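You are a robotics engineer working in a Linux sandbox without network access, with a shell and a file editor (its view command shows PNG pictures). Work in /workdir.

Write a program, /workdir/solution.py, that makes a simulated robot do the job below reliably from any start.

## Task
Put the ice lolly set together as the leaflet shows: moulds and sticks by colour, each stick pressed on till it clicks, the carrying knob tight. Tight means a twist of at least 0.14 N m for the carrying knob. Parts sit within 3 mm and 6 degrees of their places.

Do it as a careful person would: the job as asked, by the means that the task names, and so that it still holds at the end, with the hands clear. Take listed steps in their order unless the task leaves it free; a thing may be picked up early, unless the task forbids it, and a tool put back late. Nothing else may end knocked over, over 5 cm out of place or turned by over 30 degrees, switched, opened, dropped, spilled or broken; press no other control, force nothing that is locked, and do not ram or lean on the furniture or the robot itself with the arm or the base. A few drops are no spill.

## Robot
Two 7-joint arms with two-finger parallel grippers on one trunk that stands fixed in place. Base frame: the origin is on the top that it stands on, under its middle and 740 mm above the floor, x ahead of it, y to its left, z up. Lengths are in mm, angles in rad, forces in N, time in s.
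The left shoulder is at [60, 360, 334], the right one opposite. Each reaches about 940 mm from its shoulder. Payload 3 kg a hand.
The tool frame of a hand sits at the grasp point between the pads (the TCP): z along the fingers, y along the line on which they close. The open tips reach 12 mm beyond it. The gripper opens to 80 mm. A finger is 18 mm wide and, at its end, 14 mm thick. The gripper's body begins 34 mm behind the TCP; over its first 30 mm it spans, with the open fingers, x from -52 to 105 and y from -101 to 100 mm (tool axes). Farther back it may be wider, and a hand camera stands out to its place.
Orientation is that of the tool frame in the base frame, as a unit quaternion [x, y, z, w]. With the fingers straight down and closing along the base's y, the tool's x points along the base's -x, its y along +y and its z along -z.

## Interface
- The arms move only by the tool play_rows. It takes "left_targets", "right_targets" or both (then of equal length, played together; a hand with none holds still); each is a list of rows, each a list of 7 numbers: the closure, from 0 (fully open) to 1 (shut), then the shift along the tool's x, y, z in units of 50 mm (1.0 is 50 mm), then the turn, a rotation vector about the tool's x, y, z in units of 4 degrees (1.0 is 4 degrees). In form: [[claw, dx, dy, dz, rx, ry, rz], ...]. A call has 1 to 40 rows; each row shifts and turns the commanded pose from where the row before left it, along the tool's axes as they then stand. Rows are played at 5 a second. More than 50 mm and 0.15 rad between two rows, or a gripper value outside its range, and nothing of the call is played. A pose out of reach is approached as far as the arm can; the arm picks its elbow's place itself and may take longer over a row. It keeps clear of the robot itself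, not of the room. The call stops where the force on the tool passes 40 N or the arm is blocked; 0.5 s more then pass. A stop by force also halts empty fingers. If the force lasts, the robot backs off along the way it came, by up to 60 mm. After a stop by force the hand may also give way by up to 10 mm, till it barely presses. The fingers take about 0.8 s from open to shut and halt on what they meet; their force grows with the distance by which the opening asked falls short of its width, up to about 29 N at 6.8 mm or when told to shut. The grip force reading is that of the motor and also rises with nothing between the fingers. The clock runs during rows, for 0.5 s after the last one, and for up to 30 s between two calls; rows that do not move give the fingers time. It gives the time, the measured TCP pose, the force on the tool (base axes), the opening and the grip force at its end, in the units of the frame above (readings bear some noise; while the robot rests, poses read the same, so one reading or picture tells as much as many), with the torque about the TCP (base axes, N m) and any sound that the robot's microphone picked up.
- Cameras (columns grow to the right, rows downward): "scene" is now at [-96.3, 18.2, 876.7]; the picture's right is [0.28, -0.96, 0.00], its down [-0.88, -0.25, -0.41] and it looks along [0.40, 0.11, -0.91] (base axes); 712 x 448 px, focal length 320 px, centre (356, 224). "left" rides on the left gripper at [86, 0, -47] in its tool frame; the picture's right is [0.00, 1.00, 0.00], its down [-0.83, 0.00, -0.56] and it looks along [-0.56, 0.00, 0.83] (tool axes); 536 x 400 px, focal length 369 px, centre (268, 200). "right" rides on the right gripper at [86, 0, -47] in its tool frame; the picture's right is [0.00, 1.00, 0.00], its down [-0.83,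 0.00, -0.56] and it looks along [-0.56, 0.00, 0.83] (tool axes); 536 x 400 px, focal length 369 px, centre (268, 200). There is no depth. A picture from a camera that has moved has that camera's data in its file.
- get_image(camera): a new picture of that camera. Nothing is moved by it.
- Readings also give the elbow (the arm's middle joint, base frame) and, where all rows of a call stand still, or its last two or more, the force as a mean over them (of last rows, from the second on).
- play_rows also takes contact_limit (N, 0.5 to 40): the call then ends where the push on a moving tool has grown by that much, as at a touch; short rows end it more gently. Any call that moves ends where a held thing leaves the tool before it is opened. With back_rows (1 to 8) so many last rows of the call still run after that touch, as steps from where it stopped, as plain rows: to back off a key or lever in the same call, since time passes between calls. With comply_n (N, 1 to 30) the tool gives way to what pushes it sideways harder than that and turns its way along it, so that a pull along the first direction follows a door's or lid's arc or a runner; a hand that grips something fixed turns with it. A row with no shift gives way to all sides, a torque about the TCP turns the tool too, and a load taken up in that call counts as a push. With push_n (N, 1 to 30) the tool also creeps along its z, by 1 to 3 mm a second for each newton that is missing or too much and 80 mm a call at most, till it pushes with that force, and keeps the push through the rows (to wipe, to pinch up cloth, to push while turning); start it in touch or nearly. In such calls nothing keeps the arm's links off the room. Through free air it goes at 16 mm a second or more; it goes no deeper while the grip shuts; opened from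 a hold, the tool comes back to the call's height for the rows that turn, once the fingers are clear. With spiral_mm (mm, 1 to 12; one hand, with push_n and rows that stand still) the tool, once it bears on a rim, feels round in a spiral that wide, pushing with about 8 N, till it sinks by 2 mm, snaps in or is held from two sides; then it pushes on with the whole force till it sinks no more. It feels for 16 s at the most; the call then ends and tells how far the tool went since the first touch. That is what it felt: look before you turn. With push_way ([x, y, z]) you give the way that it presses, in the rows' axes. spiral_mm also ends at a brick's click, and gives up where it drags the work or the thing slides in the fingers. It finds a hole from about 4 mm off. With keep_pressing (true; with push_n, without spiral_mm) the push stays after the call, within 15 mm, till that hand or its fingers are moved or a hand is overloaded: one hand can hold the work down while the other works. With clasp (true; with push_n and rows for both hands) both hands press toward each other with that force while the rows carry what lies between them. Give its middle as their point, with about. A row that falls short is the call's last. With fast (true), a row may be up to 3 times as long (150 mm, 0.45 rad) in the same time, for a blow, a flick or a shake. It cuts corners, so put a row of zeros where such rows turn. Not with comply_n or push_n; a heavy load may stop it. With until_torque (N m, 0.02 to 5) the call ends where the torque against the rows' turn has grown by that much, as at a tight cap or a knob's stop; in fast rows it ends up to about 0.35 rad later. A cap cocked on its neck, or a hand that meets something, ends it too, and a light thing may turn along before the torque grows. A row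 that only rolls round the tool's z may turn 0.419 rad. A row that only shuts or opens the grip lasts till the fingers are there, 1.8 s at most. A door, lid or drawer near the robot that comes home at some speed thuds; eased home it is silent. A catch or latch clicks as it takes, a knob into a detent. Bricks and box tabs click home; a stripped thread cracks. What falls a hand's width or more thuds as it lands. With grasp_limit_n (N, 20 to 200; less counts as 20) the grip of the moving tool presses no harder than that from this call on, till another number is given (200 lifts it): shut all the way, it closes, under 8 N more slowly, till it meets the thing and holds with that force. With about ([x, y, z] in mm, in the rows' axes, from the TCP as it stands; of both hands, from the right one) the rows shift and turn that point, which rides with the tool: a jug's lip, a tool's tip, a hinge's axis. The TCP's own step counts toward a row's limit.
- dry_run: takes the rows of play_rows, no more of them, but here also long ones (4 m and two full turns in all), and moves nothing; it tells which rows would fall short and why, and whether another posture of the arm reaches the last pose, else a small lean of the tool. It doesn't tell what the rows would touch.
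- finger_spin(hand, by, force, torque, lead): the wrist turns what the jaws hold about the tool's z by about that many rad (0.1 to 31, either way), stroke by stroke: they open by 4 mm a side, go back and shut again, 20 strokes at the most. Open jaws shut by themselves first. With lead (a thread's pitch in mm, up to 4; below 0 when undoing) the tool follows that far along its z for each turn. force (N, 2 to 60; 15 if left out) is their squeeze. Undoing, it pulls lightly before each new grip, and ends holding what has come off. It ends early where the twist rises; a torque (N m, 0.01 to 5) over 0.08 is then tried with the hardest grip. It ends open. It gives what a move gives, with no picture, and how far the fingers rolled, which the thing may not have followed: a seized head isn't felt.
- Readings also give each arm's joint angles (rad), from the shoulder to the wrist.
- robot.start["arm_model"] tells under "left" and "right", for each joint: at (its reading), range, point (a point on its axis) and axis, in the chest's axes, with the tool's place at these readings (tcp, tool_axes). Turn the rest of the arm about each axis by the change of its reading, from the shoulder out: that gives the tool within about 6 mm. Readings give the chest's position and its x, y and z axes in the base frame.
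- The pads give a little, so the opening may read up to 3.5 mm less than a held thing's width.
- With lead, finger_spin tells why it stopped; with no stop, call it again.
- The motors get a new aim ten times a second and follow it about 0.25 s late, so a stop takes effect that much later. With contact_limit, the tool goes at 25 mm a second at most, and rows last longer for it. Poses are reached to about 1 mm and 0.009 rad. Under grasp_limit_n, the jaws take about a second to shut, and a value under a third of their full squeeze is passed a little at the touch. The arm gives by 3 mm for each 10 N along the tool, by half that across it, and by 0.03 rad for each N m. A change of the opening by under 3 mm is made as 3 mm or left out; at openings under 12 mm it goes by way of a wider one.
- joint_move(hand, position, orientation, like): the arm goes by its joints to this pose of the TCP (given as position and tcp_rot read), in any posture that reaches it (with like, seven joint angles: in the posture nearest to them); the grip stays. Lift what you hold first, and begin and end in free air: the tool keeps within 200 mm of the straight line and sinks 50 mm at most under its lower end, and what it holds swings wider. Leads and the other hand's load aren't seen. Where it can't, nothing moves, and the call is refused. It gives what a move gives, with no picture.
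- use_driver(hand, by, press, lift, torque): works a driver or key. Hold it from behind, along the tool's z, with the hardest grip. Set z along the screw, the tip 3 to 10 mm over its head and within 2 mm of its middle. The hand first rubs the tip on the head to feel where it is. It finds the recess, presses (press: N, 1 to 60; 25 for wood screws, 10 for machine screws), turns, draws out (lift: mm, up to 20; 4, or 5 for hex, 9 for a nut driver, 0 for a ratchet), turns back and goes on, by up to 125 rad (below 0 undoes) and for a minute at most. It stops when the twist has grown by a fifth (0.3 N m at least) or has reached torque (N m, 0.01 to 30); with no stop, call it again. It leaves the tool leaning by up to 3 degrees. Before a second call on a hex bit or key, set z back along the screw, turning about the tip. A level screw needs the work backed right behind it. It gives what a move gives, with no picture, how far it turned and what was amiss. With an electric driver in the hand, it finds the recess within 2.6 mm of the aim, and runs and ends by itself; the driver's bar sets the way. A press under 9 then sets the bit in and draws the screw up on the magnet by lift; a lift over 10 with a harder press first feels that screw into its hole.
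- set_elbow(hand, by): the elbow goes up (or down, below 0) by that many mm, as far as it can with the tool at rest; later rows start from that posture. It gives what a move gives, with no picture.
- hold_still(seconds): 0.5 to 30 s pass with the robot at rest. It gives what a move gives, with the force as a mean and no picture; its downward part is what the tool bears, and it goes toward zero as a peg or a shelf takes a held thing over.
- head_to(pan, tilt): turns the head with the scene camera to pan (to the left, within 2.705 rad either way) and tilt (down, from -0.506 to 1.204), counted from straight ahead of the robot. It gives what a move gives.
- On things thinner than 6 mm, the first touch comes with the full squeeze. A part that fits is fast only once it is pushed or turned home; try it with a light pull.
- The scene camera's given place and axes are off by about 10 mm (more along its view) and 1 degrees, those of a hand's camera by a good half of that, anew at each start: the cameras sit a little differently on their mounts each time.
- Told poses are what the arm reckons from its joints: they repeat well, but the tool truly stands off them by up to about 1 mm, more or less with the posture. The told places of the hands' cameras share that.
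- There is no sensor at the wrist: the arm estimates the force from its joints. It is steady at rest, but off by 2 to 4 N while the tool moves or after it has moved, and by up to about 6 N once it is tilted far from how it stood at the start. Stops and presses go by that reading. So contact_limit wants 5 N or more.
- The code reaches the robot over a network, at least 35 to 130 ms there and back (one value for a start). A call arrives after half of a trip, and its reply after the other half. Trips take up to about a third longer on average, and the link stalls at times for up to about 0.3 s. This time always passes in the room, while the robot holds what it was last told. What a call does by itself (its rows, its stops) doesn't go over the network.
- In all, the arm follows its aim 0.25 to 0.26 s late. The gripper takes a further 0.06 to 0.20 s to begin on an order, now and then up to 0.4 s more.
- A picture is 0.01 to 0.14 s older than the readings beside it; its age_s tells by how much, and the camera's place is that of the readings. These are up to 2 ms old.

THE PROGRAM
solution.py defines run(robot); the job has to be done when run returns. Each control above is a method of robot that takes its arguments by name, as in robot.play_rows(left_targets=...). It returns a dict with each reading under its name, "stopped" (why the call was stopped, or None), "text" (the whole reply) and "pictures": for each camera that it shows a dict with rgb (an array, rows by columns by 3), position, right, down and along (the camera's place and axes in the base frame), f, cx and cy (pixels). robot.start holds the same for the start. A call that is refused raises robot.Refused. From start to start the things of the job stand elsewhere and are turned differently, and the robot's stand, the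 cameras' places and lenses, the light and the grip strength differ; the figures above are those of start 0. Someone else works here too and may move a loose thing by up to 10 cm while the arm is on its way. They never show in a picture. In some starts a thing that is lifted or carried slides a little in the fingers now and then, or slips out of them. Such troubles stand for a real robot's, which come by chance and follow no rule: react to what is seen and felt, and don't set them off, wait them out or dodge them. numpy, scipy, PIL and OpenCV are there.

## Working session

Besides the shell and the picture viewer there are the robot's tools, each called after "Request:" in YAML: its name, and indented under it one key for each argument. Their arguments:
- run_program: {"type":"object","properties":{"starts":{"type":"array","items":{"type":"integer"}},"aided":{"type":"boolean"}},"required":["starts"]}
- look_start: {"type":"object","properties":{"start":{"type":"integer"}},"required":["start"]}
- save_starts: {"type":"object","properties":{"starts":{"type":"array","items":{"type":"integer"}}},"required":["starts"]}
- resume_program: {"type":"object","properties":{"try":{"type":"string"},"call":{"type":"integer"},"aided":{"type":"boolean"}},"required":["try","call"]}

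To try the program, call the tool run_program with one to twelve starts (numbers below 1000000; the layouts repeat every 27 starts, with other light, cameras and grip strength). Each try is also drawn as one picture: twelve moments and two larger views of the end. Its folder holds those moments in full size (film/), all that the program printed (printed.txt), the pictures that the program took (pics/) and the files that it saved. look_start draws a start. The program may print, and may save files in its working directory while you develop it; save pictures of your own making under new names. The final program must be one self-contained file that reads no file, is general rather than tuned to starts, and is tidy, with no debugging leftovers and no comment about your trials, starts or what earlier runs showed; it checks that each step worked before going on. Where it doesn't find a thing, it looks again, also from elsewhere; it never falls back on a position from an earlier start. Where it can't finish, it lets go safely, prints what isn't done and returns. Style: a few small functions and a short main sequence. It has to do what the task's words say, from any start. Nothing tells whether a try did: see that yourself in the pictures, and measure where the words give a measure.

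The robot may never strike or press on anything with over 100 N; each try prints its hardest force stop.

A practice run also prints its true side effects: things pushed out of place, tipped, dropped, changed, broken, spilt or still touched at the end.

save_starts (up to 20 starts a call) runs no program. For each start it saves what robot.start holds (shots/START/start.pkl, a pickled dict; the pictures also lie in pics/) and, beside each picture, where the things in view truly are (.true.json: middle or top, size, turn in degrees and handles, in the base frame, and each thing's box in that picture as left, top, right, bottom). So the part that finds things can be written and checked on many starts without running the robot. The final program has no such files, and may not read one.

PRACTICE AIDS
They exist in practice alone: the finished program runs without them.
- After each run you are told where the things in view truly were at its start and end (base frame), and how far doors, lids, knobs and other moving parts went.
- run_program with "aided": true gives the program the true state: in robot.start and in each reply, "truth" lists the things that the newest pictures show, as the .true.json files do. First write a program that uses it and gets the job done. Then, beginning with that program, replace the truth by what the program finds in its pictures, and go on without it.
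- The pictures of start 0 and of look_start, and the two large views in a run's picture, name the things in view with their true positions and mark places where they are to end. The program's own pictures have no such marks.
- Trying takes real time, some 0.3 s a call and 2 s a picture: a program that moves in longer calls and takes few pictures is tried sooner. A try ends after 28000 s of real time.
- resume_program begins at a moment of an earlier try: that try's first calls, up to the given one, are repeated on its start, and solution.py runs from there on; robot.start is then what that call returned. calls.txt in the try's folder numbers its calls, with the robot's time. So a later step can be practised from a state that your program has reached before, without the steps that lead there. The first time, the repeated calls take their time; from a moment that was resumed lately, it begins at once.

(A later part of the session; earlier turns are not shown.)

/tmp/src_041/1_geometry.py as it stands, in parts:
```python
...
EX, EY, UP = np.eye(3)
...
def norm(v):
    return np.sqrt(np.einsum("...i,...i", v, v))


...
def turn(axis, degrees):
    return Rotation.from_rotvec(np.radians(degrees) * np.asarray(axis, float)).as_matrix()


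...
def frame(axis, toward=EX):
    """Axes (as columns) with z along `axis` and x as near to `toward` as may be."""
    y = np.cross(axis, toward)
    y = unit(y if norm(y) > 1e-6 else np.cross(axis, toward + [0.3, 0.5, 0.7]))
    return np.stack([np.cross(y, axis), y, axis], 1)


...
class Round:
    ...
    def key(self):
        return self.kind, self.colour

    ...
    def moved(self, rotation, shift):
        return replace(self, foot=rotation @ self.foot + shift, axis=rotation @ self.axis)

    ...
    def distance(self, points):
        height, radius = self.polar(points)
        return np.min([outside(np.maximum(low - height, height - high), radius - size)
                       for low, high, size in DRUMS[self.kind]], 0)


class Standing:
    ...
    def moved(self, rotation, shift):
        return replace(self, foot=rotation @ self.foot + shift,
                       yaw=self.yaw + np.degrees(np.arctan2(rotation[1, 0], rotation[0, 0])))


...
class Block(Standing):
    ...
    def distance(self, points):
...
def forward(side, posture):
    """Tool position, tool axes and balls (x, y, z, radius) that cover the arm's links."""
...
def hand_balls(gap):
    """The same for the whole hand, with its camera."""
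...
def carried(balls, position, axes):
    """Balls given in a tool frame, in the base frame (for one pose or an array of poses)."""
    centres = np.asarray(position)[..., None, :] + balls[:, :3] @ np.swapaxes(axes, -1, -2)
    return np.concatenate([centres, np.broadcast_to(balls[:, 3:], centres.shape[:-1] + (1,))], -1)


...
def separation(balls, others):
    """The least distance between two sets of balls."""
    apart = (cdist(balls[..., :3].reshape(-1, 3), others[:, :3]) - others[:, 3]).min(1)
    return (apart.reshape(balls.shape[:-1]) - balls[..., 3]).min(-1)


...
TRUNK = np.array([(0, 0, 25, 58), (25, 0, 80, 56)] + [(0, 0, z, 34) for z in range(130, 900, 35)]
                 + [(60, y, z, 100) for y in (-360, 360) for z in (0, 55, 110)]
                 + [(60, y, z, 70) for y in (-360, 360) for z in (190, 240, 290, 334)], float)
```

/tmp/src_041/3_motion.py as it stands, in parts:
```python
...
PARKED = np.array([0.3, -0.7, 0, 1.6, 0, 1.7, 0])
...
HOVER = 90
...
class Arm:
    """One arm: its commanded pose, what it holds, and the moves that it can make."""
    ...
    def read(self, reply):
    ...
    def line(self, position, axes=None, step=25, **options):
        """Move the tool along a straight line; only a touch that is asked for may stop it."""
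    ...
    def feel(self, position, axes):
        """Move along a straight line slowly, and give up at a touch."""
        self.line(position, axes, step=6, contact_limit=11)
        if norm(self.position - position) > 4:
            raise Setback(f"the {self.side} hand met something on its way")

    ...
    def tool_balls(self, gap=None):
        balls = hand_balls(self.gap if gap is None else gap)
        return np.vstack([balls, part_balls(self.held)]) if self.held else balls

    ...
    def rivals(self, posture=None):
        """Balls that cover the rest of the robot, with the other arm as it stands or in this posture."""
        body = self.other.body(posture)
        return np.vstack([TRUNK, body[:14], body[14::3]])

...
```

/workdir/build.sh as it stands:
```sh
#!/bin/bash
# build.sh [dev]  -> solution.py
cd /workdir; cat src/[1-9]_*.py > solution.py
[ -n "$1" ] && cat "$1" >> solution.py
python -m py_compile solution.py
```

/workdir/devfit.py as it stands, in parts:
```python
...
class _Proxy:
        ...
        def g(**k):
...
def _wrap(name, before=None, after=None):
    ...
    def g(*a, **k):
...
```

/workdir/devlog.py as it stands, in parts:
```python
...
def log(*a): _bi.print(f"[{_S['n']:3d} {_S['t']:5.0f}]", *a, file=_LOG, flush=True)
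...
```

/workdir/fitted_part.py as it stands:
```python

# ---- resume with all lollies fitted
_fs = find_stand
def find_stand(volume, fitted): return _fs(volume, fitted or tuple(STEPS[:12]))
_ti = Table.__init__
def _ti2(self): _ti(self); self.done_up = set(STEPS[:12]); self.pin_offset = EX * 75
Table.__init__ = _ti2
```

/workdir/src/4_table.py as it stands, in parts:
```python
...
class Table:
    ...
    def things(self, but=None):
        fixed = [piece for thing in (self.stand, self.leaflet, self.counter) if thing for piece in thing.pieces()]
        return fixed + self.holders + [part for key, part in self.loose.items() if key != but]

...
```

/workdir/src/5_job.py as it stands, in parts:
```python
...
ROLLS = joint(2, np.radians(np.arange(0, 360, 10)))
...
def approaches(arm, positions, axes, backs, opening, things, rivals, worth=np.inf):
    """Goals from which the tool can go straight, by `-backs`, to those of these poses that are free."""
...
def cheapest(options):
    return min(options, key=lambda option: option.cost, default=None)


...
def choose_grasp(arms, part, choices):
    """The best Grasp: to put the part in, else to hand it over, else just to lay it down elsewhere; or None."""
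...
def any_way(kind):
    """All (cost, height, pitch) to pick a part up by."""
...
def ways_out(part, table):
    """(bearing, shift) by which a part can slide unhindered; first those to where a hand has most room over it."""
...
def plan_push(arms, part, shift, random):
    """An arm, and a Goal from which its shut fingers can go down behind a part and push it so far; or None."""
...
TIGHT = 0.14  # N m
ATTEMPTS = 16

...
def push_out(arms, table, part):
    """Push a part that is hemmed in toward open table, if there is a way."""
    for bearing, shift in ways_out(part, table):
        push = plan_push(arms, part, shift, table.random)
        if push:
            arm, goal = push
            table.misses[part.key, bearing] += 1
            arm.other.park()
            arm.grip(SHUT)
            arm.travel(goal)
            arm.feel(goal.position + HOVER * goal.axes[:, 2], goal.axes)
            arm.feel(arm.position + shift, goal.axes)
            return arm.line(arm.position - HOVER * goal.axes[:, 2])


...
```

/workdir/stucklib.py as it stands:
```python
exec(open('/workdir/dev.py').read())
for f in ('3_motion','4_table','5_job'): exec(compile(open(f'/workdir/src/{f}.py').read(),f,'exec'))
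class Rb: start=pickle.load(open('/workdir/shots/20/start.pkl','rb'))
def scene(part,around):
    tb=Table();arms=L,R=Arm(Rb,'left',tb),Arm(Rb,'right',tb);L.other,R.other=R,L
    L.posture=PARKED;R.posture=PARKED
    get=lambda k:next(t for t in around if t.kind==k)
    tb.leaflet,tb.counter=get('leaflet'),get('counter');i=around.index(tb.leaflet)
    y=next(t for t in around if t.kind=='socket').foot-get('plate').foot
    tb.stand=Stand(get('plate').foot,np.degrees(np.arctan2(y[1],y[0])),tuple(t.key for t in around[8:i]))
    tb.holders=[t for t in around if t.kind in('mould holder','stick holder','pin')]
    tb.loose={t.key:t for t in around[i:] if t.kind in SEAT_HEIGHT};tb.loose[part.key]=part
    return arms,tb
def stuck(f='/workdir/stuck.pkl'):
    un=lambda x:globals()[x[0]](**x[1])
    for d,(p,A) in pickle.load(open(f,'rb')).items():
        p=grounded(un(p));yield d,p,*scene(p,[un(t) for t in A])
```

```bash
cd /workdir; grep -v find_block runs/042_start65/log.txt | cut -c1-190 | head -50
```

```text
[ 28   677] calibrate -> left [ 3.1 -3.6  0.4 -0.4 -0.  -0.5] stand [277.5 118.3   0. ] 87.9 | err [-1.5  0.3] -0.1 (3s)
[ 53   710] calibrate -> right [-3.1  0.1 -7.5 -0.2 -0.1  0.4] stand [278.4 119.3   0. ] 87.7 | err [-0.6  1.3] -0.3 (2s)
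[ 53   710] take_stock -> missing [] stand [277.8 118.7   0. ] 87.7 | err [-1.2  0.7] -0.3 
      carrying knob [487.6 370.9  57.4] 180 (6s)
[ 53   710] advance ======== ('knob', 'grey')
[ 66   737] see_again -> carrying knob mid [488.2 371.   56.9] tilt 179.8 | err [-0.8 -0.  -0.1] true tilt 180 score 0.53 
[ 66   737] choose_grasp -> left h32 pitch -120.0 d0 open 35 cost 7.9 z [-3.  -8.1 -5. ] 
[ 73   747] see_again -> carrying knob mid [488.2 371.   57. ] tilt 179.6 | err [-0.8 -0.   0. ] true tilt 180 score 0.56 
[ 76   751] close_on -> gap 16.0 at [488.2 370.8  65.8] q [-0.3  0.6 -0.   2.1  0.8  1.4  0.3] 
[ 77   752] hand_over left
[ 90   770] close_on -> gap 36.1 at [401.    1.5 389. ] q [ 0.7 -0.4  0.2  2.6  0.8  0.3  0.1] 
[ 94   777] hand_over -> score 0.37 carrying knob mid [413.   21.8 365. ] tilt 44.2 | err [-0.   0.8 -1. ] true tilt 45 
[ 97   779] see_held -> held [-1.4  1.1 74.7] [ -0.1  -0.4 -57.3] scores 0.53 0.54 carrying knob mid [279.  120.1 190.3] tilt 0.3 | err [-0.   1.1 -1.7] true tilt 0 
[ 97   779] see_stand -> [278.3 119.6  -0.2] 87.7 | err [-0.7  1.6] -0.3 edges 0.63 
[ 99   783] see_held -> held [-1.5  0.8 74.7] [  0.1  -0.2 -57.3] scores 0.56 0.56 carrying knob mid [279.  119.6 118.2] tilt 0.5 | err [ 0.   0.6 -1.8] true tilt 1 
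[ 99   783] see_stand -> [278.5 119.4  -0.4] 87.7 | err [-0.5  1.4] -0.3 edges 0.58 
[102   788]     play_rows right {'push_n': 8} [278.6 118.3 130.8] gap 36.1 F [-0.6 -1.9  7.7]  
[102   788] press -> True foot z 56.1 
[105   791] see_stand -> [278.6 119.5  -0.2] 87.7 | err [-0.4  1.5] -0.3 edges 0.63 
[105   791] check_seat -> False score 0.55 carrying knob mid [279.  119.5  96.4] tilt 0.3 | err [-0.   1.5 -2.6] true tilt 0 
[105   791] advance ======== ('knob', 'grey')
[105   791] choose_grasp -> right h75 pitch 0 d0 open 56 cost 1.2 z [ -0.  -0. -10.] 
[108   793] see_again -> carrying knob mid [279.4 120.1  95.7] tilt 0.0 | err [ 0.4  2.1 -3.3] true tilt 0 score 0.55 
[111   798] close_on -> gap 35.9 at [279.6 119.2 127.4] q [ 0.9  0.3  0.2  2.3 -0.1  0.6  0.7] 
[112   862]     finger_spin right {'by': 14, 'force': 15, 'torque': 0.12, 'lead': 1.25} [279.4 118.6 126.1] gap 55.3 F [-0.9 -0.2 -0.2]  
[112   862]        {'t': 862.5, 'fingers rolled': 13.998, 'strokes': 6}
[113   918]     finger_spin right {'by': 14, 'force': 15, 'torque': 0.12, 'lead': 1.25} [279.8 118.9 123.7] gap 55.3 F [-0.5  0.2 -0.5]  
[113   918]        {'t': 917.7, 'fingers rolled': 13.998, 'strokes': 6}
[114   980]     finger_spin right {'by': 14, 'force': 15, 'torque': 0.12, 'lead': 1.25} [280.  119.4 121.9] gap 55.5 F [ 1.1  0.5 -0.3] the twist at the wrist rose to the torque asked for 
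[114   980]        {'t': 979.8, 'fingers rolled': 9.617, 'strokes': 7}
[145  1014] last_turn -> 0.68 
[148  1016] see_stand -> [279.1 119.6  -0.1] 86.3 | err [0.1 0.6] 0.3 edges 0.60 
[148  1016] check_seat -> True score 0.49 carrying knob mid [279.  119.7  89.2] tilt 0.4 | err [ 0.   0.7 -1.8] true tilt 0 
[158  1028] see_stand -> [279.2 119.8   0. ] 86.4 | err [0.2 0.8] 0.4 edges 0.59 
[158  1028] check_seat -> True score 0.54 blue stick mid [223.5  92.1  83. ] tilt 0.5 | err [-0.5  0.1 -0. ] true tilt 0 
[158  1028] see_stand -> [279.2 119.7   0. ] 86.4 | err [0.2 0.7] 0.4 edges 0.59 
[158  1028] check_seat -> True score 0.60 green stick mid [227.5 154.   83.1] tilt 0.5 | err [-0.5  0.   0.1] true tilt 0 
[158  1028] see_stand -> [279.2 119.7   0. ] 86.4 | err [0.2 0.7] 0.4 edges 0.59 
[158  1028] check_seat -> True score 0.61 purple stick mid [275.2  58.4  82.9] tilt 0.5 | err [-0.8  0.4 -0.1] true tilt 0 
[158  1028] see_stand -> [279.2 119.8  -0.1] 86.3 | err [0.2 0.8] 0.3 edges 0.59 
[158  1028] check_seat -> True score 0.56 yellow stick mid [283.  181.6  83.6] tilt 0.7 | err [-0.   0.6  0.6] true tilt 0 
[158  1028] see_stand -> [279.2 119.7  -0. ] 86.4 | err [0.2 0.7] 0.4 edges 0.59 
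[158  1028] check_seat -> True score 0.53 white stick mid [330.7  85.5  83.3] tilt 0.4 | err [-0.3  0.5  0.3] true tilt 0 
[158  1028] see_stand -> [279.1 119.8  -0.1] 86.4 | err [0.1 0.8] 0.4 edges 0.59 
[158  1028] check_seat -> True score 0.63 red stick mid [334.9 147.1  83.3] tilt 0.3 | err [-0.1  1.1  0.3] true tilt 0 
[158  1028] see_stand -> [279.2 119.8   0. ] 86.4 | err [0.2 0.8] 0.4 edges 0.59 
[158  1028] check_seat -> True score 0.53 carrying knob mid [279.3 119.5  90.8] tilt 0.5 | err [ 0.3  0.5 -0.2] true tilt 0 
[161  1039] end, cpu 20
```

```bash
cd /workdir; cat > shift_part.py <<'E'

# ---- belief shifts (as if someone had moved a thing)
_take0 = take
_D = dict(n=0, rng=None)
def _shift(things, centre):
    r = _D['rng']; s = turn(UP, r.uniform(0, 360)) @ EX * r.uniform(8, 100); R = turn(UP, r.uniform(-15, 15))
    _D['n'] += 1; log('SHIFT', things[0].kind, s)
    return [t.moved(R, centre + s - R @ centre) for t in things]
def take(arms, table, key, choices):
    if _D['rng'] is None: _D['rng'] = np.random.default_rng(int(abs(arms[0].camera.error).sum() * 1000))
    r = _D['rng'].random()
    if _D['n'] < 7 and r < 0.15:
        table.loose[key], = _shift([table.loose[key]], table.loose[key].foot * [1, 1, 0])
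    elif _D['n'] < 7 and r < 0.3:
        i = int(key[0] == 'stick'); h = table.holders[i]
        keys = [k for k, p in table.loose.items() if h.distance(p.foot) < 5]
        table.holders[i], *ps = _shift([h] + [table.loose[k] for k in keys], h.foot); table.loose.update(zip(keys, ps))
    arm = _take0(arms, table, key, choices)
    if _D['n'] < 7 and r > 0.7 and len(choices) > 10: table.stand, = _shift([table.stand], table.stand.foot)
    return arm
_print, _SB = print, []
def print(text):
    if text.startswith('setback'): _SB.append(text[9:]); log('##', text)
    else: _print(text[:60], '| shifts', _D['n'], 'setbacks', len(_SB))
E
cat devlog.py shift_part.py > devshift.py; ./build.sh devshift.py
```

```text
(no output)
```

Request:
run_program:
  starts: [93,94,96,98]
  aided: true

```text
start 93: the program ran to its end; ended at 174 s after 121 calls; force stops 0; side effects: il mould green is still touched; picture: runs/043_start93/film.png
truly, at the start (base frame, mm): ice lolly stand middle [337.0, 46.0, 32.0], turned -62.0 degrees; red lolly mould middle [391.0, 294.0, 42.0], turned -89.0 degrees; yellow lolly mould middle [310.0, 363.0, 42.0], turned -89.0 degrees; green lolly mould middle [312.0, 223.0, 42.0], turned -89.0 degrees; blue lolly mould middle [392.0, 224.0, 42.0], turned -89.0 degrees; purple lolly mould middle [390.0, 364.0, 42.0], turned -89.0 degrees; white lolly mould middle [311.0, 293.0, 42.0], turned -89.0 degrees; red lolly stick middle [282.0, -329.0, 23.0], turned 177.0 degrees; yellow lolly stick middle [434.0, -151.0, 46.0], turned -98.0 degrees; green lolly stick middle [344.0, -209.0, 46.0], turned -98.0 degrees; blue lolly stick middle [354.0, -140.0, 46.0], turned -98.0 degrees; purple lolly stick middle [423.0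, -221.0, 46.0], turned -98.0 degrees; white lolly stick middle [413.0, -290.0, 46.0], turned -98.0 degrees; carrying knob middle [455.0, 318.0, 31.0], turned 156.0 degrees; rice vinegar bottle middle [850.0, 250.0, 320.0], turned -11.0 degrees; bread crumbs canister middle [850.0, -100.0, 285.0], turned 19.0 degrees
truly, at the end (base frame, mm): ice lolly stand middle [337.0, 46.0, 32.0], turned -62.0 degrees; red lolly mould middle [391.0, 294.0, 42.0], turned -89.0 degrees; yellow lolly mould middle [310.0, 363.0, 42.0], turned -89.0 degrees; green lolly mould middle [311.0, 223.0, 42.0], turned -90.0 degrees; blue lolly mould middle [370.0, 98.0, 50.0], turned -100.0 degrees; purple lolly mould middle [390.0, 364.0, 42.0], turned -89.0 degrees; white lolly mould middle [311.0, 293.0, 42.0], turned -89.0 degrees; red lolly stick middle [282.0, -329.0, 23.0], turned 177.0 degrees; yellow lolly stick middle [434.0, -151.0, 46.0], turned -98.0 degrees; green lolly stick middle [344.0, -209.0, 46.0], turned -98.0 degrees; blue lolly stick middle [354.0, -140.0, 46.0], turned -98.0 degrees; mould holder middle [386.0, 294.0, 15.0], turned -89.0 degrees; ice lolly set leaflet middle [608.0, 45.0, 133.0], turned -89.0 degrees; stick holder middle [384.0, -215.0, 22.0], turned -98.0 degrees
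CRASH AttributeError: 'Stand' object has no attribute 'kind'

start 94: the program ran to its end; ended at 124 s after 82 calls; force stops 0; side effects: il mould green is still touched; picture: runs/043_start94/film.png
truly, at the start (base frame, mm): ice lolly stand middle [350.0, -42.0, 32.0], turned -92.0 degrees; red lolly mould middle [360.0, 190.0, 42.0], turned -90.0 degrees; yellow lolly mould middle [280.0, 260.0, 42.0], turned -90.0 degrees; green lolly mould middle [280.0, 120.0, 42.0], turned -90.0 degrees; blue lolly mould middle [360.0, 120.0, 42.0], turned -90.0 degrees; purple lolly mould middle [360.0, 260.0, 42.0], turned -90.0 degrees; white lolly mould middle [280.0, 190.0, 42.0], turned -90.0 degrees; red lolly stick middle [300.0, -340.0, 46.0], turned -90.0 degrees; yellow lolly stick middle [380.0, -200.0, 46.0], turned -90.0 degrees; green lolly stick middle [300.0, -270.0, 46.0], turned -90.0 degrees; blue lolly stick middle [300.0, -200.0, 46.0], turned -90.0 degrees; purple lolly stick middle [380.0, -270.0, 46.0], turned -90.0 degrees; white lolly stick middle [396.0, -426.0, 24.0], turned 4.0 degrees; carrying knob middle [426.0, 233.0, 31.0], turned 136.0 degrees; rice vinegar bottle middle [800.0, 150.0, 320.0], turned -11.0 degrees; ice lolly set leaflet middle [565.0, -40.0, 133.0], turned -90.0 degrees
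truly, at the end (base frame, mm): ice lolly stand middle [350.0, -42.0, 32.0], turned -92.0 degrees; red lolly mould middle [360.0, 190.0, 42.0], turned -90.0 degrees; yellow lolly mould middle [280.0, 260.0, 42.0], turned -90.0 degrees; green lolly mould middle [280.0, 120.0, 42.0], turned -90.0 degrees; blue lolly mould middle [405.0, -13.0, 50.0], turned -60.0 degrees; purple lolly mould middle [360.0, 260.0, 42.0], turned -90.0 degrees; white lolly mould middle [280.0, 190.0, 42.0], turned -90.0 degrees; red lolly stick middle [300.0, -340.0, 46.0], turned -90.0 degrees; yellow lolly stick middle [380.0, -200.0, 46.0], turned -90.0 degrees; green lolly stick middle [300.0, -270.0, 46.0], turned -90.0 degrees; blue lolly stick middle [300.0, -200.0, 46.0], turned -90.0 degrees; purple lolly stick middle [380.0, -270.0, 46.0], turned -90.0 degrees; carrying knob middle [430.0, 237.0, 31.0], turned 71.0 degrees; mould holder middle [355.0, 190.0, 15.0], turned -90.0 degrees; ice lolly set leaflet middle [565.0, -40.0, 133.0], turned -90.0 degrees; stick holder middle [340.0, -270.0, 22.0], turned -90.0 degrees
CRASH AttributeError: 'Stand' object has no attribute 'kind'

start 96: the program ran to its end; ended at 284 s after 183 calls; force stops 0; side effects: il mould white is still touched; picture: runs/043_start96/film.png
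truly, at the start (base frame, mm): ice lolly stand middle [193.0, 19.0, 32.0], turned -10.0 degrees; red lolly mould middle [282.0, 281.0, 42.0], turned -80.0 degrees; yellow lolly mould middle [192.0, 336.0, 42.0], turned -80.0 degrees; green lolly mould middle [215.0, 198.0, 42.0], turned -80.0 degrees; blue lolly mould middle [294.0, 212.0, 42.0], turned -80.0 degrees; purple lolly mould middle [271.0, 350.0, 42.0], turned -80.0 degrees; white lolly mould middle [204.0, 267.0, 42.0], turned -80.0 degrees; red lolly stick middle [262.0, -339.0, 46.0], turned 156.0 degrees; yellow lolly stick middle [336.0, -96.0, 24.0], turned -161.0 degrees; green lolly stick middle [204.0, -256.0, 45.0], turned 108.0 degrees; blue lolly stick middle [250.0, -159.0, 46.0], turned -91.0 degrees; purple lolly stick middle [328.0, -231.0, 46.0], turned -91.0 degrees; white lolly stick middle [327.0, -301.0, 46.0], turned -91.0 degrees; carrying knob middle [351.0, 292.0, 57.0], turned -80.0 degrees; ice lolly set leaflet middle [515.0, 10.0, 133.0], turned -90.0 degrees; bread crumbs canister middle [750.0, -150.0, 285.0], turned 19.0 degrees
truly, at the end (base frame, mm): ice lolly stand middle [193.0, 15.0, 32.0], turned -12.0 degrees; red lolly mould middle [282.0, 280.0, 42.0], turned -80.0 degrees; yellow lolly mould middle [253.0, 2.0, 50.0], turned -115.0 degrees; green lolly mould middle [234.0, 61.0, 50.0], turned -33.0 degrees; blue lolly mould middle [174.0, 75.0, 50.0], turned -42.0 degrees; purple lolly mould middle [132.0, 28.0, 50.0], turned -13.0 degrees; white lolly mould middle [203.0, 267.0, 42.0], turned -80.0 degrees; red lolly stick middle [262.0, -339.0, 46.0], turned 156.0 degrees; yellow lolly stick middle [336.0, -96.0, 24.0], turned -161.0 degrees; green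 lolly stick middle [204.0, -256.0, 45.0], turned 108.0 degrees; blue lolly stick middle [250.0, -159.0, 46.0], turned -91.0 degrees; purple lolly stick middle [328.0, -231.0, 46.0], turned -91.0 degrees; white lolly stick middle [327.0, -301.0, 46.0], turned -91.0 degrees; carrying knob middle [351.0, 292.0, 57.0], turned -80.0 degrees; mould holder middle [277.0, 280.0, 15.0], turned -80.0 degrees; ice lolly set leaflet middle [515.0, 10.0, 133.0], turned -90.0 degrees
CRASH AttributeError: 'Stand' object has no attribute 'kind'

start 98: the program ran to its end; ended at 336 s after 212 calls; force stops 0; side effects: il mould yellow is still touched; picture: runs/043_start98/film.png
truly, at the start (base frame, mm): ice lolly stand middle [343.0, 114.0, 32.0], turned -87.0 degrees; red lolly mould middle [410.0, 340.0, 42.0], turned -90.0 degrees; yellow lolly mould middle [330.0, 410.0, 42.0], turned -90.0 degrees; green lolly mould middle [330.0, 270.0, 42.0], turned -90.0 degrees; blue lolly mould middle [410.0, 270.0, 42.0], turned -90.0 degrees; purple lolly mould middle [410.0, 410.0, 42.0], turned -90.0 degrees; white lolly mould middle [330.0, 340.0, 42.0], turned -90.0 degrees; red lolly stick middle [302.0, -244.0, 23.0], turned -72.0 degrees; yellow lolly stick middle [432.0, -48.0, 46.0], turned -87.0 degrees; green lolly stick middle [317.0, -122.0, 46.0], turned 57.0 degrees; blue lolly stick middle [352.0, -52.0, 46.0], turned -87.0 degrees; purple lolly stick middle [436.0, -118.0, 46.0], turned -87.0 degrees; white lolly stick middle [440.0, -188.0, 46.0], turned -87.0 degrees; carrying knob middle [480.0, 340.0, 57.0], turned -90.0 degrees; bread crumbs canister middle [850.0, -50.0, 285.0], turned 19.0 degrees; ice lolly set leaflet middle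 [615.0, 110.0, 133.0], turned -90.0 degrees
truly, at the end (base frame, mm): ice lolly stand middle [344.0, 114.0, 32.0], turned -87.0 degrees; yellow lolly mould middle [330.0, 410.0, 42.0], turned -90.0 degrees; green lolly mould middle [399.0, 86.0, 50.0], turned -70.0 degrees; blue lolly mould middle [396.0, 147.0, 50.0], turned -100.0 degrees; purple lolly mould middle [341.0, 176.0, 50.0], turned -159.0 degrees; white lolly mould middle [330.0, 340.0, 42.0], turned -90.0 degrees; red lolly stick middle [302.0, -244.0, 23.0], turned -72.0 degrees; mould holder middle [405.0, 340.0, 15.0], turned -90.0 degrees; ice lolly set leaflet middle [615.0, 110.0, 133.0], turned -90.0 degrees
CRASH AttributeError: 'Stand' object has no attribute 'kind'
```

```bash
cd /workdir; sed -i "s/things\[0\].kind/getattr(things[0], 'kind', 'stand')/" shift_part.py; cat devlog.py shift_part.py > devshift.py; ./build.sh devshift.py; grep -h -A3 SHIFT runs/043_start9*/log.txt | cut -c1-150 | head -20
```

```text
[ 50    61] SHIFT mould [-33.6  -2.8   0. ]
[ 50    61] choose_grasp -> right h66 pitch 0 d0 open 55 cost 1.2 z [ -0.   -0.1 -10. ] 
[ 54    74] !! see_again the blue mould is not where it was
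[ 54    74] ## setback: the blue mould is not where it was
--
[ 82   110] SHIFT mould [86. 27.  0.]
[ 93   130] see_again -> blue mould mid [390.8 222.8  43.1] tilt 0.0 | err [-1.2 -1.2  1.1] true tilt 0 score 0.59 
[ 93   130] choose_grasp -> left h66 pitch 0 d0 open 55 cost 2.3 z [  0.   0. -10.] 
[ 96   138] see_again -> blue mould mid [390.  221.9  41.4] tilt 0.0 | err [-2.  -2.1 -0.6] true tilt 0 score 0.54 
--
    _D['n'] += 1; log('SHIFT', things[0].kind, s)
                               ^^^^^^^^^^^^^^
AttributeError: 'Stand' object has no attribute 'kind'

--
    _D['n'] += 1; log('SHIFT', things[0].kind, s)
                               ^^^^^^^^^^^^^^
AttributeError: 'Stand' object has no attribute 'kind'

--
```

Request:
run_program:
  starts: [93,94,96,98]
  aided: true

```text
start 93: the program ran to its end; ended at 1084 s after 674 calls; force stops 0; side effects: none; picture: runs/044_start93/film.png
truly, at the start (base frame, mm): ice lolly stand middle [337.0, 46.0, 32.0], turned -62.0 degrees; red lolly mould middle [391.0, 294.0, 42.0], turned -89.0 degrees; yellow lolly mould middle [310.0, 363.0, 42.0], turned -89.0 degrees; green lolly mould middle [312.0, 223.0, 42.0], turned -89.0 degrees; blue lolly mould middle [392.0, 224.0, 42.0], turned -89.0 degrees; purple lolly mould middle [390.0, 364.0, 42.0], turned -89.0 degrees; white lolly mould middle [311.0, 293.0, 42.0], turned -89.0 degrees; red lolly stick middle [282.0, -329.0, 23.0], turned 177.0 degrees; yellow lolly stick middle [434.0, -151.0, 46.0], turned -98.0 degrees; green lolly stick middle [344.0, -209.0, 46.0], turned -98.0 degrees; blue lolly stick middle [354.0, -140.0, 46.0], turned -98.0 degrees; purple lolly stick middle [423.0, -221.0, 46.0], turned -98.0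 degrees; white lolly stick middle [413.0, -290.0, 46.0], turned -98.0 degrees; carrying knob middle [455.0, 318.0, 31.0], turned 156.0 degrees; rice vinegar bottle middle [850.0, 250.0, 320.0], turned -11.0 degrees; bread crumbs canister middle [850.0, -100.0, 285.0], turned 19.0 degrees
truly, at the end (base frame, mm): ice lolly stand middle [337.0, 46.0, 32.0], turned -62.0 degrees; red lolly mould middle [304.0, -7.0, 50.0], turned 50.0 degrees; yellow lolly mould middle [366.0, -9.0, 50.0], turned 117.0 degrees; green lolly mould middle [399.0, 44.0, 50.0], turned -99.0 degrees; blue lolly mould middle [370.0, 98.0, 50.0], turned -91.0 degrees; purple lolly mould middle [307.0, 101.0, 50.0], turned -47.0 degrees; white lolly mould middle [275.0, 47.0, 50.0], turned -139.0 degrees; red lolly stick middle [304.0, -7.0, 83.0], turned 50.0 degrees; yellow lolly stick middle [366.0, -9.0, 83.0], turned -119.0 degrees; green lolly stick middle [399.0, 44.0, 83.0], turned -109.0 degrees; blue lolly stick middle [370.0, 98.0, 83.0], turned -119.0 degrees; purple lolly stick middle [307.0, 101.0, 83.0], turned -49.0 degrees; white lolly stick middle [275.0, 47.0, 83.0], turned -159.0 degrees; carrying knob middle [337.0, 46.0, 91.0], turned 50.0 degrees
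the set is put together | shifts 7 setbacks 7

start 94: the program ran to its end; ended at 1114 s after 671 calls; force stops 0; side effects: none; picture: runs/044_start94/film.png
truly, at the start (base frame, mm): ice lolly stand middle [350.0, -42.0, 32.0], turned -92.0 degrees; red lolly mould middle [360.0, 190.0, 42.0], turned -90.0 degrees; yellow lolly mould middle [280.0, 260.0, 42.0], turned -90.0 degrees; green lolly mould middle [280.0, 120.0, 42.0], turned -90.0 degrees; blue lolly mould middle [360.0, 120.0, 42.0], turned -90.0 degrees; purple lolly mould middle [360.0, 260.0, 42.0], turned -90.0 degrees; white lolly mould middle [280.0, 190.0, 42.0], turned -90.0 degrees; red lolly stick middle [300.0, -340.0, 46.0], turned -90.0 degrees; yellow lolly stick middle [380.0, -200.0, 46.0], turned -90.0 degrees; green lolly stick middle [300.0, -270.0, 46.0], turned -90.0 degrees; blue lolly stick middle [300.0, -200.0, 46.0], turned -90.0 degrees; purple lolly stick middle [380.0, -270.0, 46.0], turned -90.0 degrees; white lolly stick middle [396.0, -426.0, 24.0], turned 4.0 degrees; carrying knob middle [426.0, 233.0, 31.0], turned 136.0 degrees; rice vinegar bottle middle [800.0, 150.0, 320.0], turned -11.0 degrees; ice lolly set leaflet middle [565.0, -40.0, 133.0], turned -90.0 degrees
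truly, at the end (base frame, mm): ice lolly stand middle [348.0, -41.0, 32.0], turned -95.0 degrees; red lolly mould middle [292.0, -68.0, 50.0], turned 19.0 degrees; yellow lolly mould middle [343.0, -104.0, 50.0], turned -172.0 degrees; green lolly mould middle [400.0, -77.0, 50.0], turned -83.0 degrees; blue lolly mould middle [404.0, -15.0, 50.0], turned -41.0 degrees; purple lolly mould middle [353.0, 20.0, 50.0], turned -82.0 degrees; white lolly mould middle [298.0, -6.0, 50.0], turned 131.0 degrees; red lolly stick middle [292.0, -68.0, 83.0], turned 28.0 degrees; yellow lolly stick middle [343.0, -104.0, 83.0], turned -92.0 degrees; green lolly stick middle [400.0, -77.0, 83.0], turned -62.0 degrees; blue lolly stick middle [404.0, -15.0, 83.0], turned -12.0 degrees; purple lolly stick middle [353.0, 20.0, 83.0], turned -102.0 degrees; white lolly stick middle [298.0, -6.0, 83.0], turned 176.0 degrees; carrying knob middle [348.0, -41.0, 91.0], turned -174.0 degrees
the set is put together | shifts 7 setbacks 7

start 96: the program ran to its end; ended at 1048 s after 601 calls; force stops 0; side effects: none; picture: runs/044_start96/film.png
truly, at the start (base frame, mm): ice lolly stand middle [193.0, 19.0, 32.0], turned -10.0 degrees; red lolly mould middle [282.0, 281.0, 42.0], turned -80.0 degrees; yellow lolly mould middle [192.0, 336.0, 42.0], turned -80.0 degrees; green lolly mould middle [215.0, 198.0, 42.0], turned -80.0 degrees; blue lolly mould middle [294.0, 212.0, 42.0], turned -80.0 degrees; purple lolly mould middle [271.0, 350.0, 42.0], turned -80.0 degrees; white lolly mould middle [204.0, 267.0, 42.0], turned -80.0 degrees; red lolly stick middle [262.0, -339.0, 46.0], turned 156.0 degrees; yellow lolly stick middle [336.0, -96.0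, 24.0], turned -161.0 degrees; green lolly stick middle [204.0, -256.0, 45.0], turned 108.0 degrees; blue lolly stick middle [250.0, -159.0, 46.0], turned -91.0 degrees; purple lolly stick middle [328.0, -231.0, 46.0], turned -91.0 degrees; white lolly stick middle [327.0, -301.0, 46.0], turned -91.0 degrees; carrying knob middle [351.0, 292.0, 57.0], turned -80.0 degrees; ice lolly set leaflet middle [515.0, 10.0, 133.0], turned -90.0 degrees; bread crumbs canister middle [750.0, -150.0, 285.0], turned 19.0 degrees
truly, at the end (base frame, mm): ice lolly stand middle [193.0, 16.0, 32.0], turned -12.0 degrees; red lolly mould middle [213.0, -43.0, 50.0], turned -32.0 degrees; yellow lolly mould middle [254.0, 4.0, 50.0], turned -114.0 degrees; green lolly mould middle [235.0, 62.0, 50.0], turned -32.0 degrees; blue lolly mould middle [175.0, 75.0, 50.0], turned -50.0 degrees; purple lolly mould middle [133.0, 28.0, 50.0], turned -51.0 degrees; white lolly mould middle [152.0, -30.0, 50.0], turned -71.0 degrees; red lolly stick middle [213.0, -43.0, 83.0], turned -176.0 degrees; yellow lolly stick middle [254.0, 4.0, 83.0], turned 162.0 degrees; green lolly stick middle [235.0, 62.0, 83.0], turned 48.0 degrees; blue lolly stick middle [175.0, 75.0, 83.0], turned 129.0 degrees; purple lolly stick middle [133.0, 28.0, 83.0], turned -151.0 degrees; white lolly stick middle [152.0, -30.0, 83.0], turned -162.0 degrees; carrying knob middle [193.0, 16.0, 91.0], turned -31.0 degrees
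the set is put together | shifts 7 setbacks 5

start 98: the program ran to its end; ended at 1187 s after 691 calls; force stops 0; side effects: none; picture: runs/044_start98/film.png
truly, at the start (base frame, mm): ice lolly stand middle [343.0, 114.0, 32.0], turned -87.0 degrees; red lolly mould middle [410.0, 340.0, 42.0], turned -90.0 degrees; yellow lolly mould middle [330.0, 410.0, 42.0], turned -90.0 degrees; green lolly mould middle [330.0, 270.0, 42.0], turned -90.0 degrees; blue lolly mould middle [410.0, 270.0, 42.0], turned -90.0 degrees; purple lolly mould middle [410.0, 410.0, 42.0], turned -90.0 degrees; white lolly mould middle [330.0, 340.0, 42.0], turned -90.0 degrees; red lolly stick middle [302.0, -244.0, 23.0], turned -72.0 degrees; yellow lolly stick middle [432.0, -48.0, 46.0], turned -87.0 degrees; green lolly stick middle [317.0, -122.0, 46.0], turned 57.0 degrees; blue lolly stick middle [352.0, -52.0, 46.0], turned -87.0 degrees; purple lolly stick middle [436.0, -118.0, 46.0], turned -87.0 degrees; white lolly stick middle [440.0, -188.0, 46.0], turned -87.0 degrees; carrying knob middle [480.0, 340.0, 57.0], turned -90.0 degrees; bread crumbs canister middle [850.0, -50.0, 285.0], turned 19.0 degrees; ice lolly set leaflet middle [615.0, 110.0, 133.0], turned -90.0 degrees
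truly, at the end (base frame, mm): ice lolly stand middle [345.0, 113.0, 32.0], turned -88.0 degrees; red lolly mould middle [293.0, 81.0, 50.0], turned 0.0 degrees; yellow lolly mould middle [347.0, 51.0, 50.0], turned -98.0 degrees; green lolly mould middle [399.0, 84.0, 50.0], turned -110.0 degrees; blue lolly mould middle [397.0, 147.0, 50.0], turned -120.0 degrees; purple lolly mould middle [343.0, 176.0, 50.0], turned -161.0 degrees; white lolly mould middle [290.0, 143.0, 50.0], turned -161.0 degrees; red lolly stick middle [293.0, 81.0, 83.0], turned 8.0 degrees; yellow lolly stick middle [347.0, 51.0, 83.0], turned -77.0 degrees; green lolly stick middle [399.0, 84.0, 83.0], turned 76.0 degrees; blue lolly stick middle [397.0, 147.0, 83.0], turned -78.0 degrees; purple lolly stick middle [343.0, 176.0, 83.0], turned -98.0 degrees; white lolly stick middle [290.0, 143.0, 83.0], turned -18.0 degrees; carrying knob middle [345.0, 113.0, 91.0], turned -141.0 degrees
the set is put together | shifts 7 setbacks 7
```

```bash
cd /workdir; cat > /tmp/s5.py <<'E'
exec(open('/workdir/stucklib.py').read())
for d,p,arms,tb in stuck():
    if not any(k in d for k in sys.argv[1:]): continue
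    print(d,p.name,p.middle,p.axis,[(o.name,round(norm(o.middle-p.middle))) for o in tb.loose.values() if o is not p and norm(o.middle-p.middle)<150])
    for i in range(4):
        t=time.time();g=choose_grasp(arms,p,any_way(p.kind));r=None
        if not g:
            for b,s in ways_out(p,tb):
                r=plan_push(arms,p,s,tb.random)
                if r: break
        print('  ',i,g and (g.arm.side,g.height,g.pitch,round(g.cost,1)),r and (b,round(norm(s))),f'{time.time()-t:.0f}s',flush=True)
        if g: break
        o=min((o for o in tb.loose.values() if o is not p),key=lambda o:norm(o.middle-p.middle));del tb.loose[o.key]
E
(OMP_NUM_THREADS=1 python /tmp/s5.py 42 > /tmp/o1 &  OMP_NUM_THREADS=1 python /tmp/s5.py 33 36 > /tmp/o2; wait); cat /tmp/o1 /tmp/o2
```

```text
038_start42 yellow mould [181.08 310.41  32.22] [-0.32 -0.91  0.26] [('white mould', 50), ('red mould', 105)]
   0 None None 36s
   1 None (0, 70) 24s
   2 None (285, 110) 19s
   3 None (15, 110) 17s
038_start33 carrying knob [439.3   11.27  15.01] [ 0.12 -0.98  0.15] []
   0 None (75, 35) 46sTraceback (most recent call last):
  File "/tmp/s5.py", line 13, in <module>
    o=min((o for o in tb.loose.values() if o is not p),key=lambda o:norm(o.middle-p.middle));del tb.loose[o.key]
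ValueError: min() iterable argument is empty
```

```bash
cd /workdir; cat > /tmp/s6.py <<'E'
exec(open('/workdir/stucklib.py').read())
for f in ('stuck.pkl','stuck2.pkl'):
  for d,p,arms,tb in stuck('/workdir/'+f):
    if p.kind=='knob': continue
    out=[]
    for arm in arms:
      for depth in (0,7):
        axes=frame(-p.axis)@ROLLS@turn(EX,90);axes=np.concatenate([axes,axes@turn(UP,180)]);axes=axes[axes[:,2,2]<-.5]
        pos=p.middle-depth*axes[:,:,2]
        g=cheapest(approaches(arm,pos,axes,-HOVER*axes[:,:,2],80.,tb.things(but=p.key),arm.rivals(PARKED))) if len(axes) else None
        if g: out.append((arm.side,depth,round(g.cost,1),g.axes[:,2],round(separation(carried(hand_balls(80.),g.position+HOVER*g.axes[:,2],g.axes),TRUNK))))
    print(d,p.name,p.middle,p.axis,out)
E
python /tmp/s6.py
```

```text
038_start28 purple mould [434.73 342.25  32.47] [ 0.78 -0.61  0.13] [('left', 7, np.float64(2.1), array([-0.  , -0.2 , -0.98]), 184)]
038_start36 yellow stick [ 396.39 -212.86   27.76] [ 0.28  0.83 -0.47] []
038_start38 purple mould [ 355.15 -252.8    16.19] [-0.98  0.15  0.12] [('left', 7, np.float64(1.3), array([-0.12, -0.02, -0.99]), 126), ('right', 7, np.float64(2.1), array([-0.15, -0.2 , -0.97]), 134)]
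038_start42 yellow mould [181.08 310.41  32.22] [-0.32 -0.91  0.26] []
038_start45 blue mould [370.94   0.24  16.56] [-0.24  0.96  0.13] [('left', 7, np.float64(1.3), array([ 0.  ,  0.13, -0.99]), 234), ('right', 7, np.float64(1.3), array([-0.17,  0.09, -0.98]), 189)]
038_start48 yellow mould [231.4  338.14  32.29] [ 0.51 -0.83  0.24] []
040_48 white mould [149.19 279.78  17.51] [-0.57 -0.8   0.16] []
```

```bash
cd /workdir; python - <<'E'
p='src/5_job.py';s=open(p).read()
s=s.replace("            arm.feel(arm.position + shift, goal.axes)\n","            arm.line(arm.position + shift, goal.axes, step=6, contact_limit=20)\n")
s=s.replace("ATTEMPTS = 16","ATTEMPTS = 24")
open(p,'w').write(s)
E
sed -n '484,490p' runs/040_start48/calls.txt; sed 's/STEPS\[:12\]/STEPS[:4]/g' fitted_part.py > /tmp/fp.py; cat >> /tmp/fp.py <<'E'
ATTEMPTS = 8
STEPS = STEPS[:6]
_wrap('plan_push', None, lambda r, a, p, s, _: r and f'{r[0].side} {s} z {r[1].axes[:, 2] * 10} to {r[1].position + HOVER * r[1].axes[:, 2]}')
_feel = Arm.feel
def _feel2(self, p, a):
    try: _feel(self, p, a)
    except Setback:
        h = carried(self.tool_balls(), *self.measured)
        log('feel', p, self.position, 'sep', [round(separation(h, TRUNK[i:i + 1])) for i in range(len(TRUNK) - 14, len(TRUNK))], 'links', round(separation(forward(self.side, self.posture)[2][4:], self.rivals()))); raise
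Arm.feel = _feel2
E
cat devlog.py /tmp/fp.py > devfit.py; ./build.sh devfit.py
```

```text
484 792.6 s play_rows
485 793.7 s play_rows
486 795.5 s play_rows
487 797.6 s hold_still
488 798.4 s play_rows
489 799.9 s play_rows
490 801.6 s joint_move
```

Request:
resume_program:
  try: "runs/040_start48"
  call: 488
  aided: true

```text
start 48: the program ran to its end; ended at 1539 s after 361 calls; force stops 0; side effects: none; picture: runs/045_start48/film.png
truly, at the start (base frame, mm): ice lolly stand middle [206.0, 70.0, 32.0], turned -79.0 degrees; red lolly mould middle [293.0, 291.0, 42.0], turned -90.0 degrees; yellow lolly mould middle [213.0, 360.0, 42.0], turned -90.0 degrees; green lolly mould middle [214.0, 220.0, 42.0], turned -90.0 degrees; blue lolly mould middle [294.0, 221.0, 42.0], turned -90.0 degrees; purple lolly mould middle [293.0, 361.0, 42.0], turned -90.0 degrees; white lolly mould middle [213.0, 290.0, 42.0], turned -90.0 degrees; red lolly stick middle [186.0, -291.0, 23.0], turned -168.0 degrees; yellow lolly stick middle [330.0, -100.0, 46.0], turned -90.0 degrees; green lolly stick middle [250.0, -170.0, 46.0], turned -90.0 degrees; blue lolly stick middle [250.0, -100.0, 46.0], turned -90.0 degrees; purple lolly stick middle [330.0, -170.0, 46.0], turned -90.0 degrees; white lolly stick middle [330.0, -240.0, 46.0], turned -90.0 degrees; carrying knob middle [361.0, 336.0, 31.0], turned 22.0 degrees; bread crumbs canister middle [750.0, -100.0, 285.0], turned 19.0 degrees; rice vinegar bottle middle [750.0, 250.0, 320.0], turned -11.0 degrees
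truly, at the end (base frame, mm): ice lolly stand middle [202.0, 69.0, 32.0], turned -76.0 degrees; red lolly mould middle [294.0, 296.0, 43.0], turned -86.0 degrees; yellow lolly mould middle [218.0, 9.0, 50.0], turned -77.0 degrees; green lolly mould middle [262.0, 52.0, 50.0], turned -87.0 degrees; blue lolly mould middle [247.0, 111.0, 50.0], turned -175.0 degrees; purple lolly mould middle [187.0, 129.0, 50.0], turned -20.0 degrees; white lolly mould middle [145.0, 236.0, 16.0], turned -34.0 degrees; red lolly stick middle [186.0, -291.0, 23.0], turned -168.0 degrees; yellow lolly stick middle [330.0, -100.0, 46.0], turned -90.0 degrees; green lolly stick middle [250.0, -170.0, 46.0], turned -90.0 degrees; blue lolly stick middle [250.0, -100.0, 46.0], turned -90.0 degrees; purple lolly stick middle [330.0, -170.0, 46.0], turned -90.0 degrees; white lolly stick middle [330.0, -240.0, 46.0], turned -90.0 degrees; carrying knob middle [359.0, 343.0, 31.0], turned 90.0 degrees
setback: neither hand could get at the white mould where it lay
setback: the right hand met something on its way
setback: the right hand met something on its way
setback: the right hand met something on its way
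setback: the left hand met something on its way
setback: the right hand met something on its way
setback: the right hand met something on its way
setback: the right hand met something on its way
not done: white mould, red mould
```

```bash
cd /workdir; grep -E "push|feel|play_rows|choose|see_again" runs/045_start48/log.txt | cut -c1-230
```

```text
[ 63   886] see_again -> white mould mid [159.3 264.3  24.6] tilt 99.0 | err [ 0.3 -0.7  0.6] true tilt 99 score 0.57 
[ 63   886] choose_grasp -> None (19s)
[ 63   886] plan_push -> right [-18.1 -67.6   0. ] z [-2.4  2.3 -9.4] to [194.3 296.2  43.3] 
[102   961] see_again -> white mould mid [150.4 244.3  16.2] tilt 83.3 | err [0.4 0.3 0.2] true tilt 83 score 0.45 
[102   961] choose_grasp -> None (19s)
[102   961] plan_push -> right [-35.  -60.6   0. ] z [-3.4  0.4 -9.4] to [171.6 277.9  33.6] 
[107   996] feel [171.6 277.9  33.6] [176.1 277.2  45.7] sep [453, 447, 445, 33, 20, 7, 479, 485, 496, 508, 56, 80, 101, 127] links 30
[143  1045] see_again -> white mould mid [150.  243.9  16.2] tilt 83.5 | err [ 0.  -0.1  0.2] true tilt 83 score 0.43 
[143  1045] choose_grasp -> None (19s)
[143  1045] plan_push -> right [-35.  -60.6   0. ] z [-3.9  1.3 -9.1] to [170.5 277.   30.9] 
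[148  1082]     play_rows right {'contact_limit': 11} [172.8 277.4  37.9] gap 0.0 F [-0.2 -0.5  1.2] stopped in row 15 (right hand): the force on the tool changed by as much as was asked; the commanded pose now lies on the row's l
[148  1082] feel [170.5 277.   30.9] [172.8 277.4  37.9] sep [452, 445, 441, 31, 21, 11, 474, 481, 493, 506, 64, 92, 115, 141] links 38
[183  1131] see_again -> white mould mid [149.4 241.8  16.2] tilt 83.3 | err [ 0.4 -0.2  0.2] true tilt 83 score 0.46 
[183  1131] choose_grasp -> None (21s)
[183  1131] plan_push -> right [-18.1 -67.6   0. ] z [-4.3  0.7 -9. ] to [170.3 287.4  28.9] 
[188  1168] feel [170.3 287.4  28.9] [173.1 287.1  35.9] sep [467, 460, 457, 26, 16, 6, 490, 497, 508, 521, 61, 90, 113, 141] links 41
[223  1218] see_again -> white mould mid [148.8 241.2  16.3] tilt 83.8 | err [-0.2 -0.8  0.3] true tilt 83 score 0.40 
[223  1218] choose_grasp -> None (18s)
[223  1218] plan_push -> left [ -0. -35.   0.] z [-0.1  6.2 -7.9] to [144.5 268.2  31.3] 
[233  1263] feel [144.5 268.2  31.3] [145.7 235.2  73.4] sep [364, 351, 344, 54, 37, 38, 375, 382, 395, 409, 68, 80, 103, 127] links 79
[269  1312] see_again -> white mould mid [149.3 241.7  16.2] tilt 83.3 | err [ 0.3 -0.3  0.2] true tilt 83 score 0.48 
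[269  1312] choose_grasp -> None (21s)
[269  1312] plan_push -> right [-18.1 -67.6   0. ] z [-2.2  3.7 -9. ] to [167.3 285.2  32. ] 
[274  1350] feel [167.3 285.2  32. ] [169.3 281.5  41.2] sep [432, 424, 421, 27, 18, 6, 452, 458, 468, 481, 58, 86, 110, 136] links 73
[309  1398] see_again -> white mould mid [147.9 238.7  16.3] tilt 83.6 | err [-0.1 -0.3  0.3] true tilt 83 score 0.43 
[309  1398] choose_grasp -> None (23s)
[309  1398] plan_push -> right [-24.7 -24.7   0. ] z [-1.   3.2 -9.4] to [175.4 256.8  30.3] 
[313  1438]     play_rows right {'contact_limit': 11} [175.7 254.8  38. ] gap 0.0 F [-2.   0.   0.1] stopped in row 15 (right hand): the force on the tool changed by as much as was asked; the commanded pose now lies on the row's l
[313  1438] feel [175.4 256.8  30.3] [175.7 254.8  38. ] sep [411, 402, 399, 48, 29, 20, 432, 438, 448, 461, 71, 93, 114, 140] links 66
[348  1488] see_again -> white mould mid [146.5 238.3  16.2] tilt 83.4 | err [0.5 0.3 0.2] true tilt 83 score 0.45 
[348  1488] choose_grasp -> None (22s)
[348  1488] plan_push -> right [-35.  -60.6   0. ] z [-3.1  2.4 -9.2] to [170.6 275.7  27.5] 
[353  1528]     play_rows right {'contact_limit': 11} [174.2 274.3  38.2] gap 0.0 F [-0.5 -1.1 -0.4] stopped in row 15 (right hand): the force on the tool changed by as much as was asked; the commanded pose now lies on the row's l
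[353  1528] feel [170.6 275.7  27.5] [174.2 274.3  38.2] sep [438, 429, 425, 34, 24, 14, 460, 467, 476, 488, 66, 94, 117, 143] links 46
```

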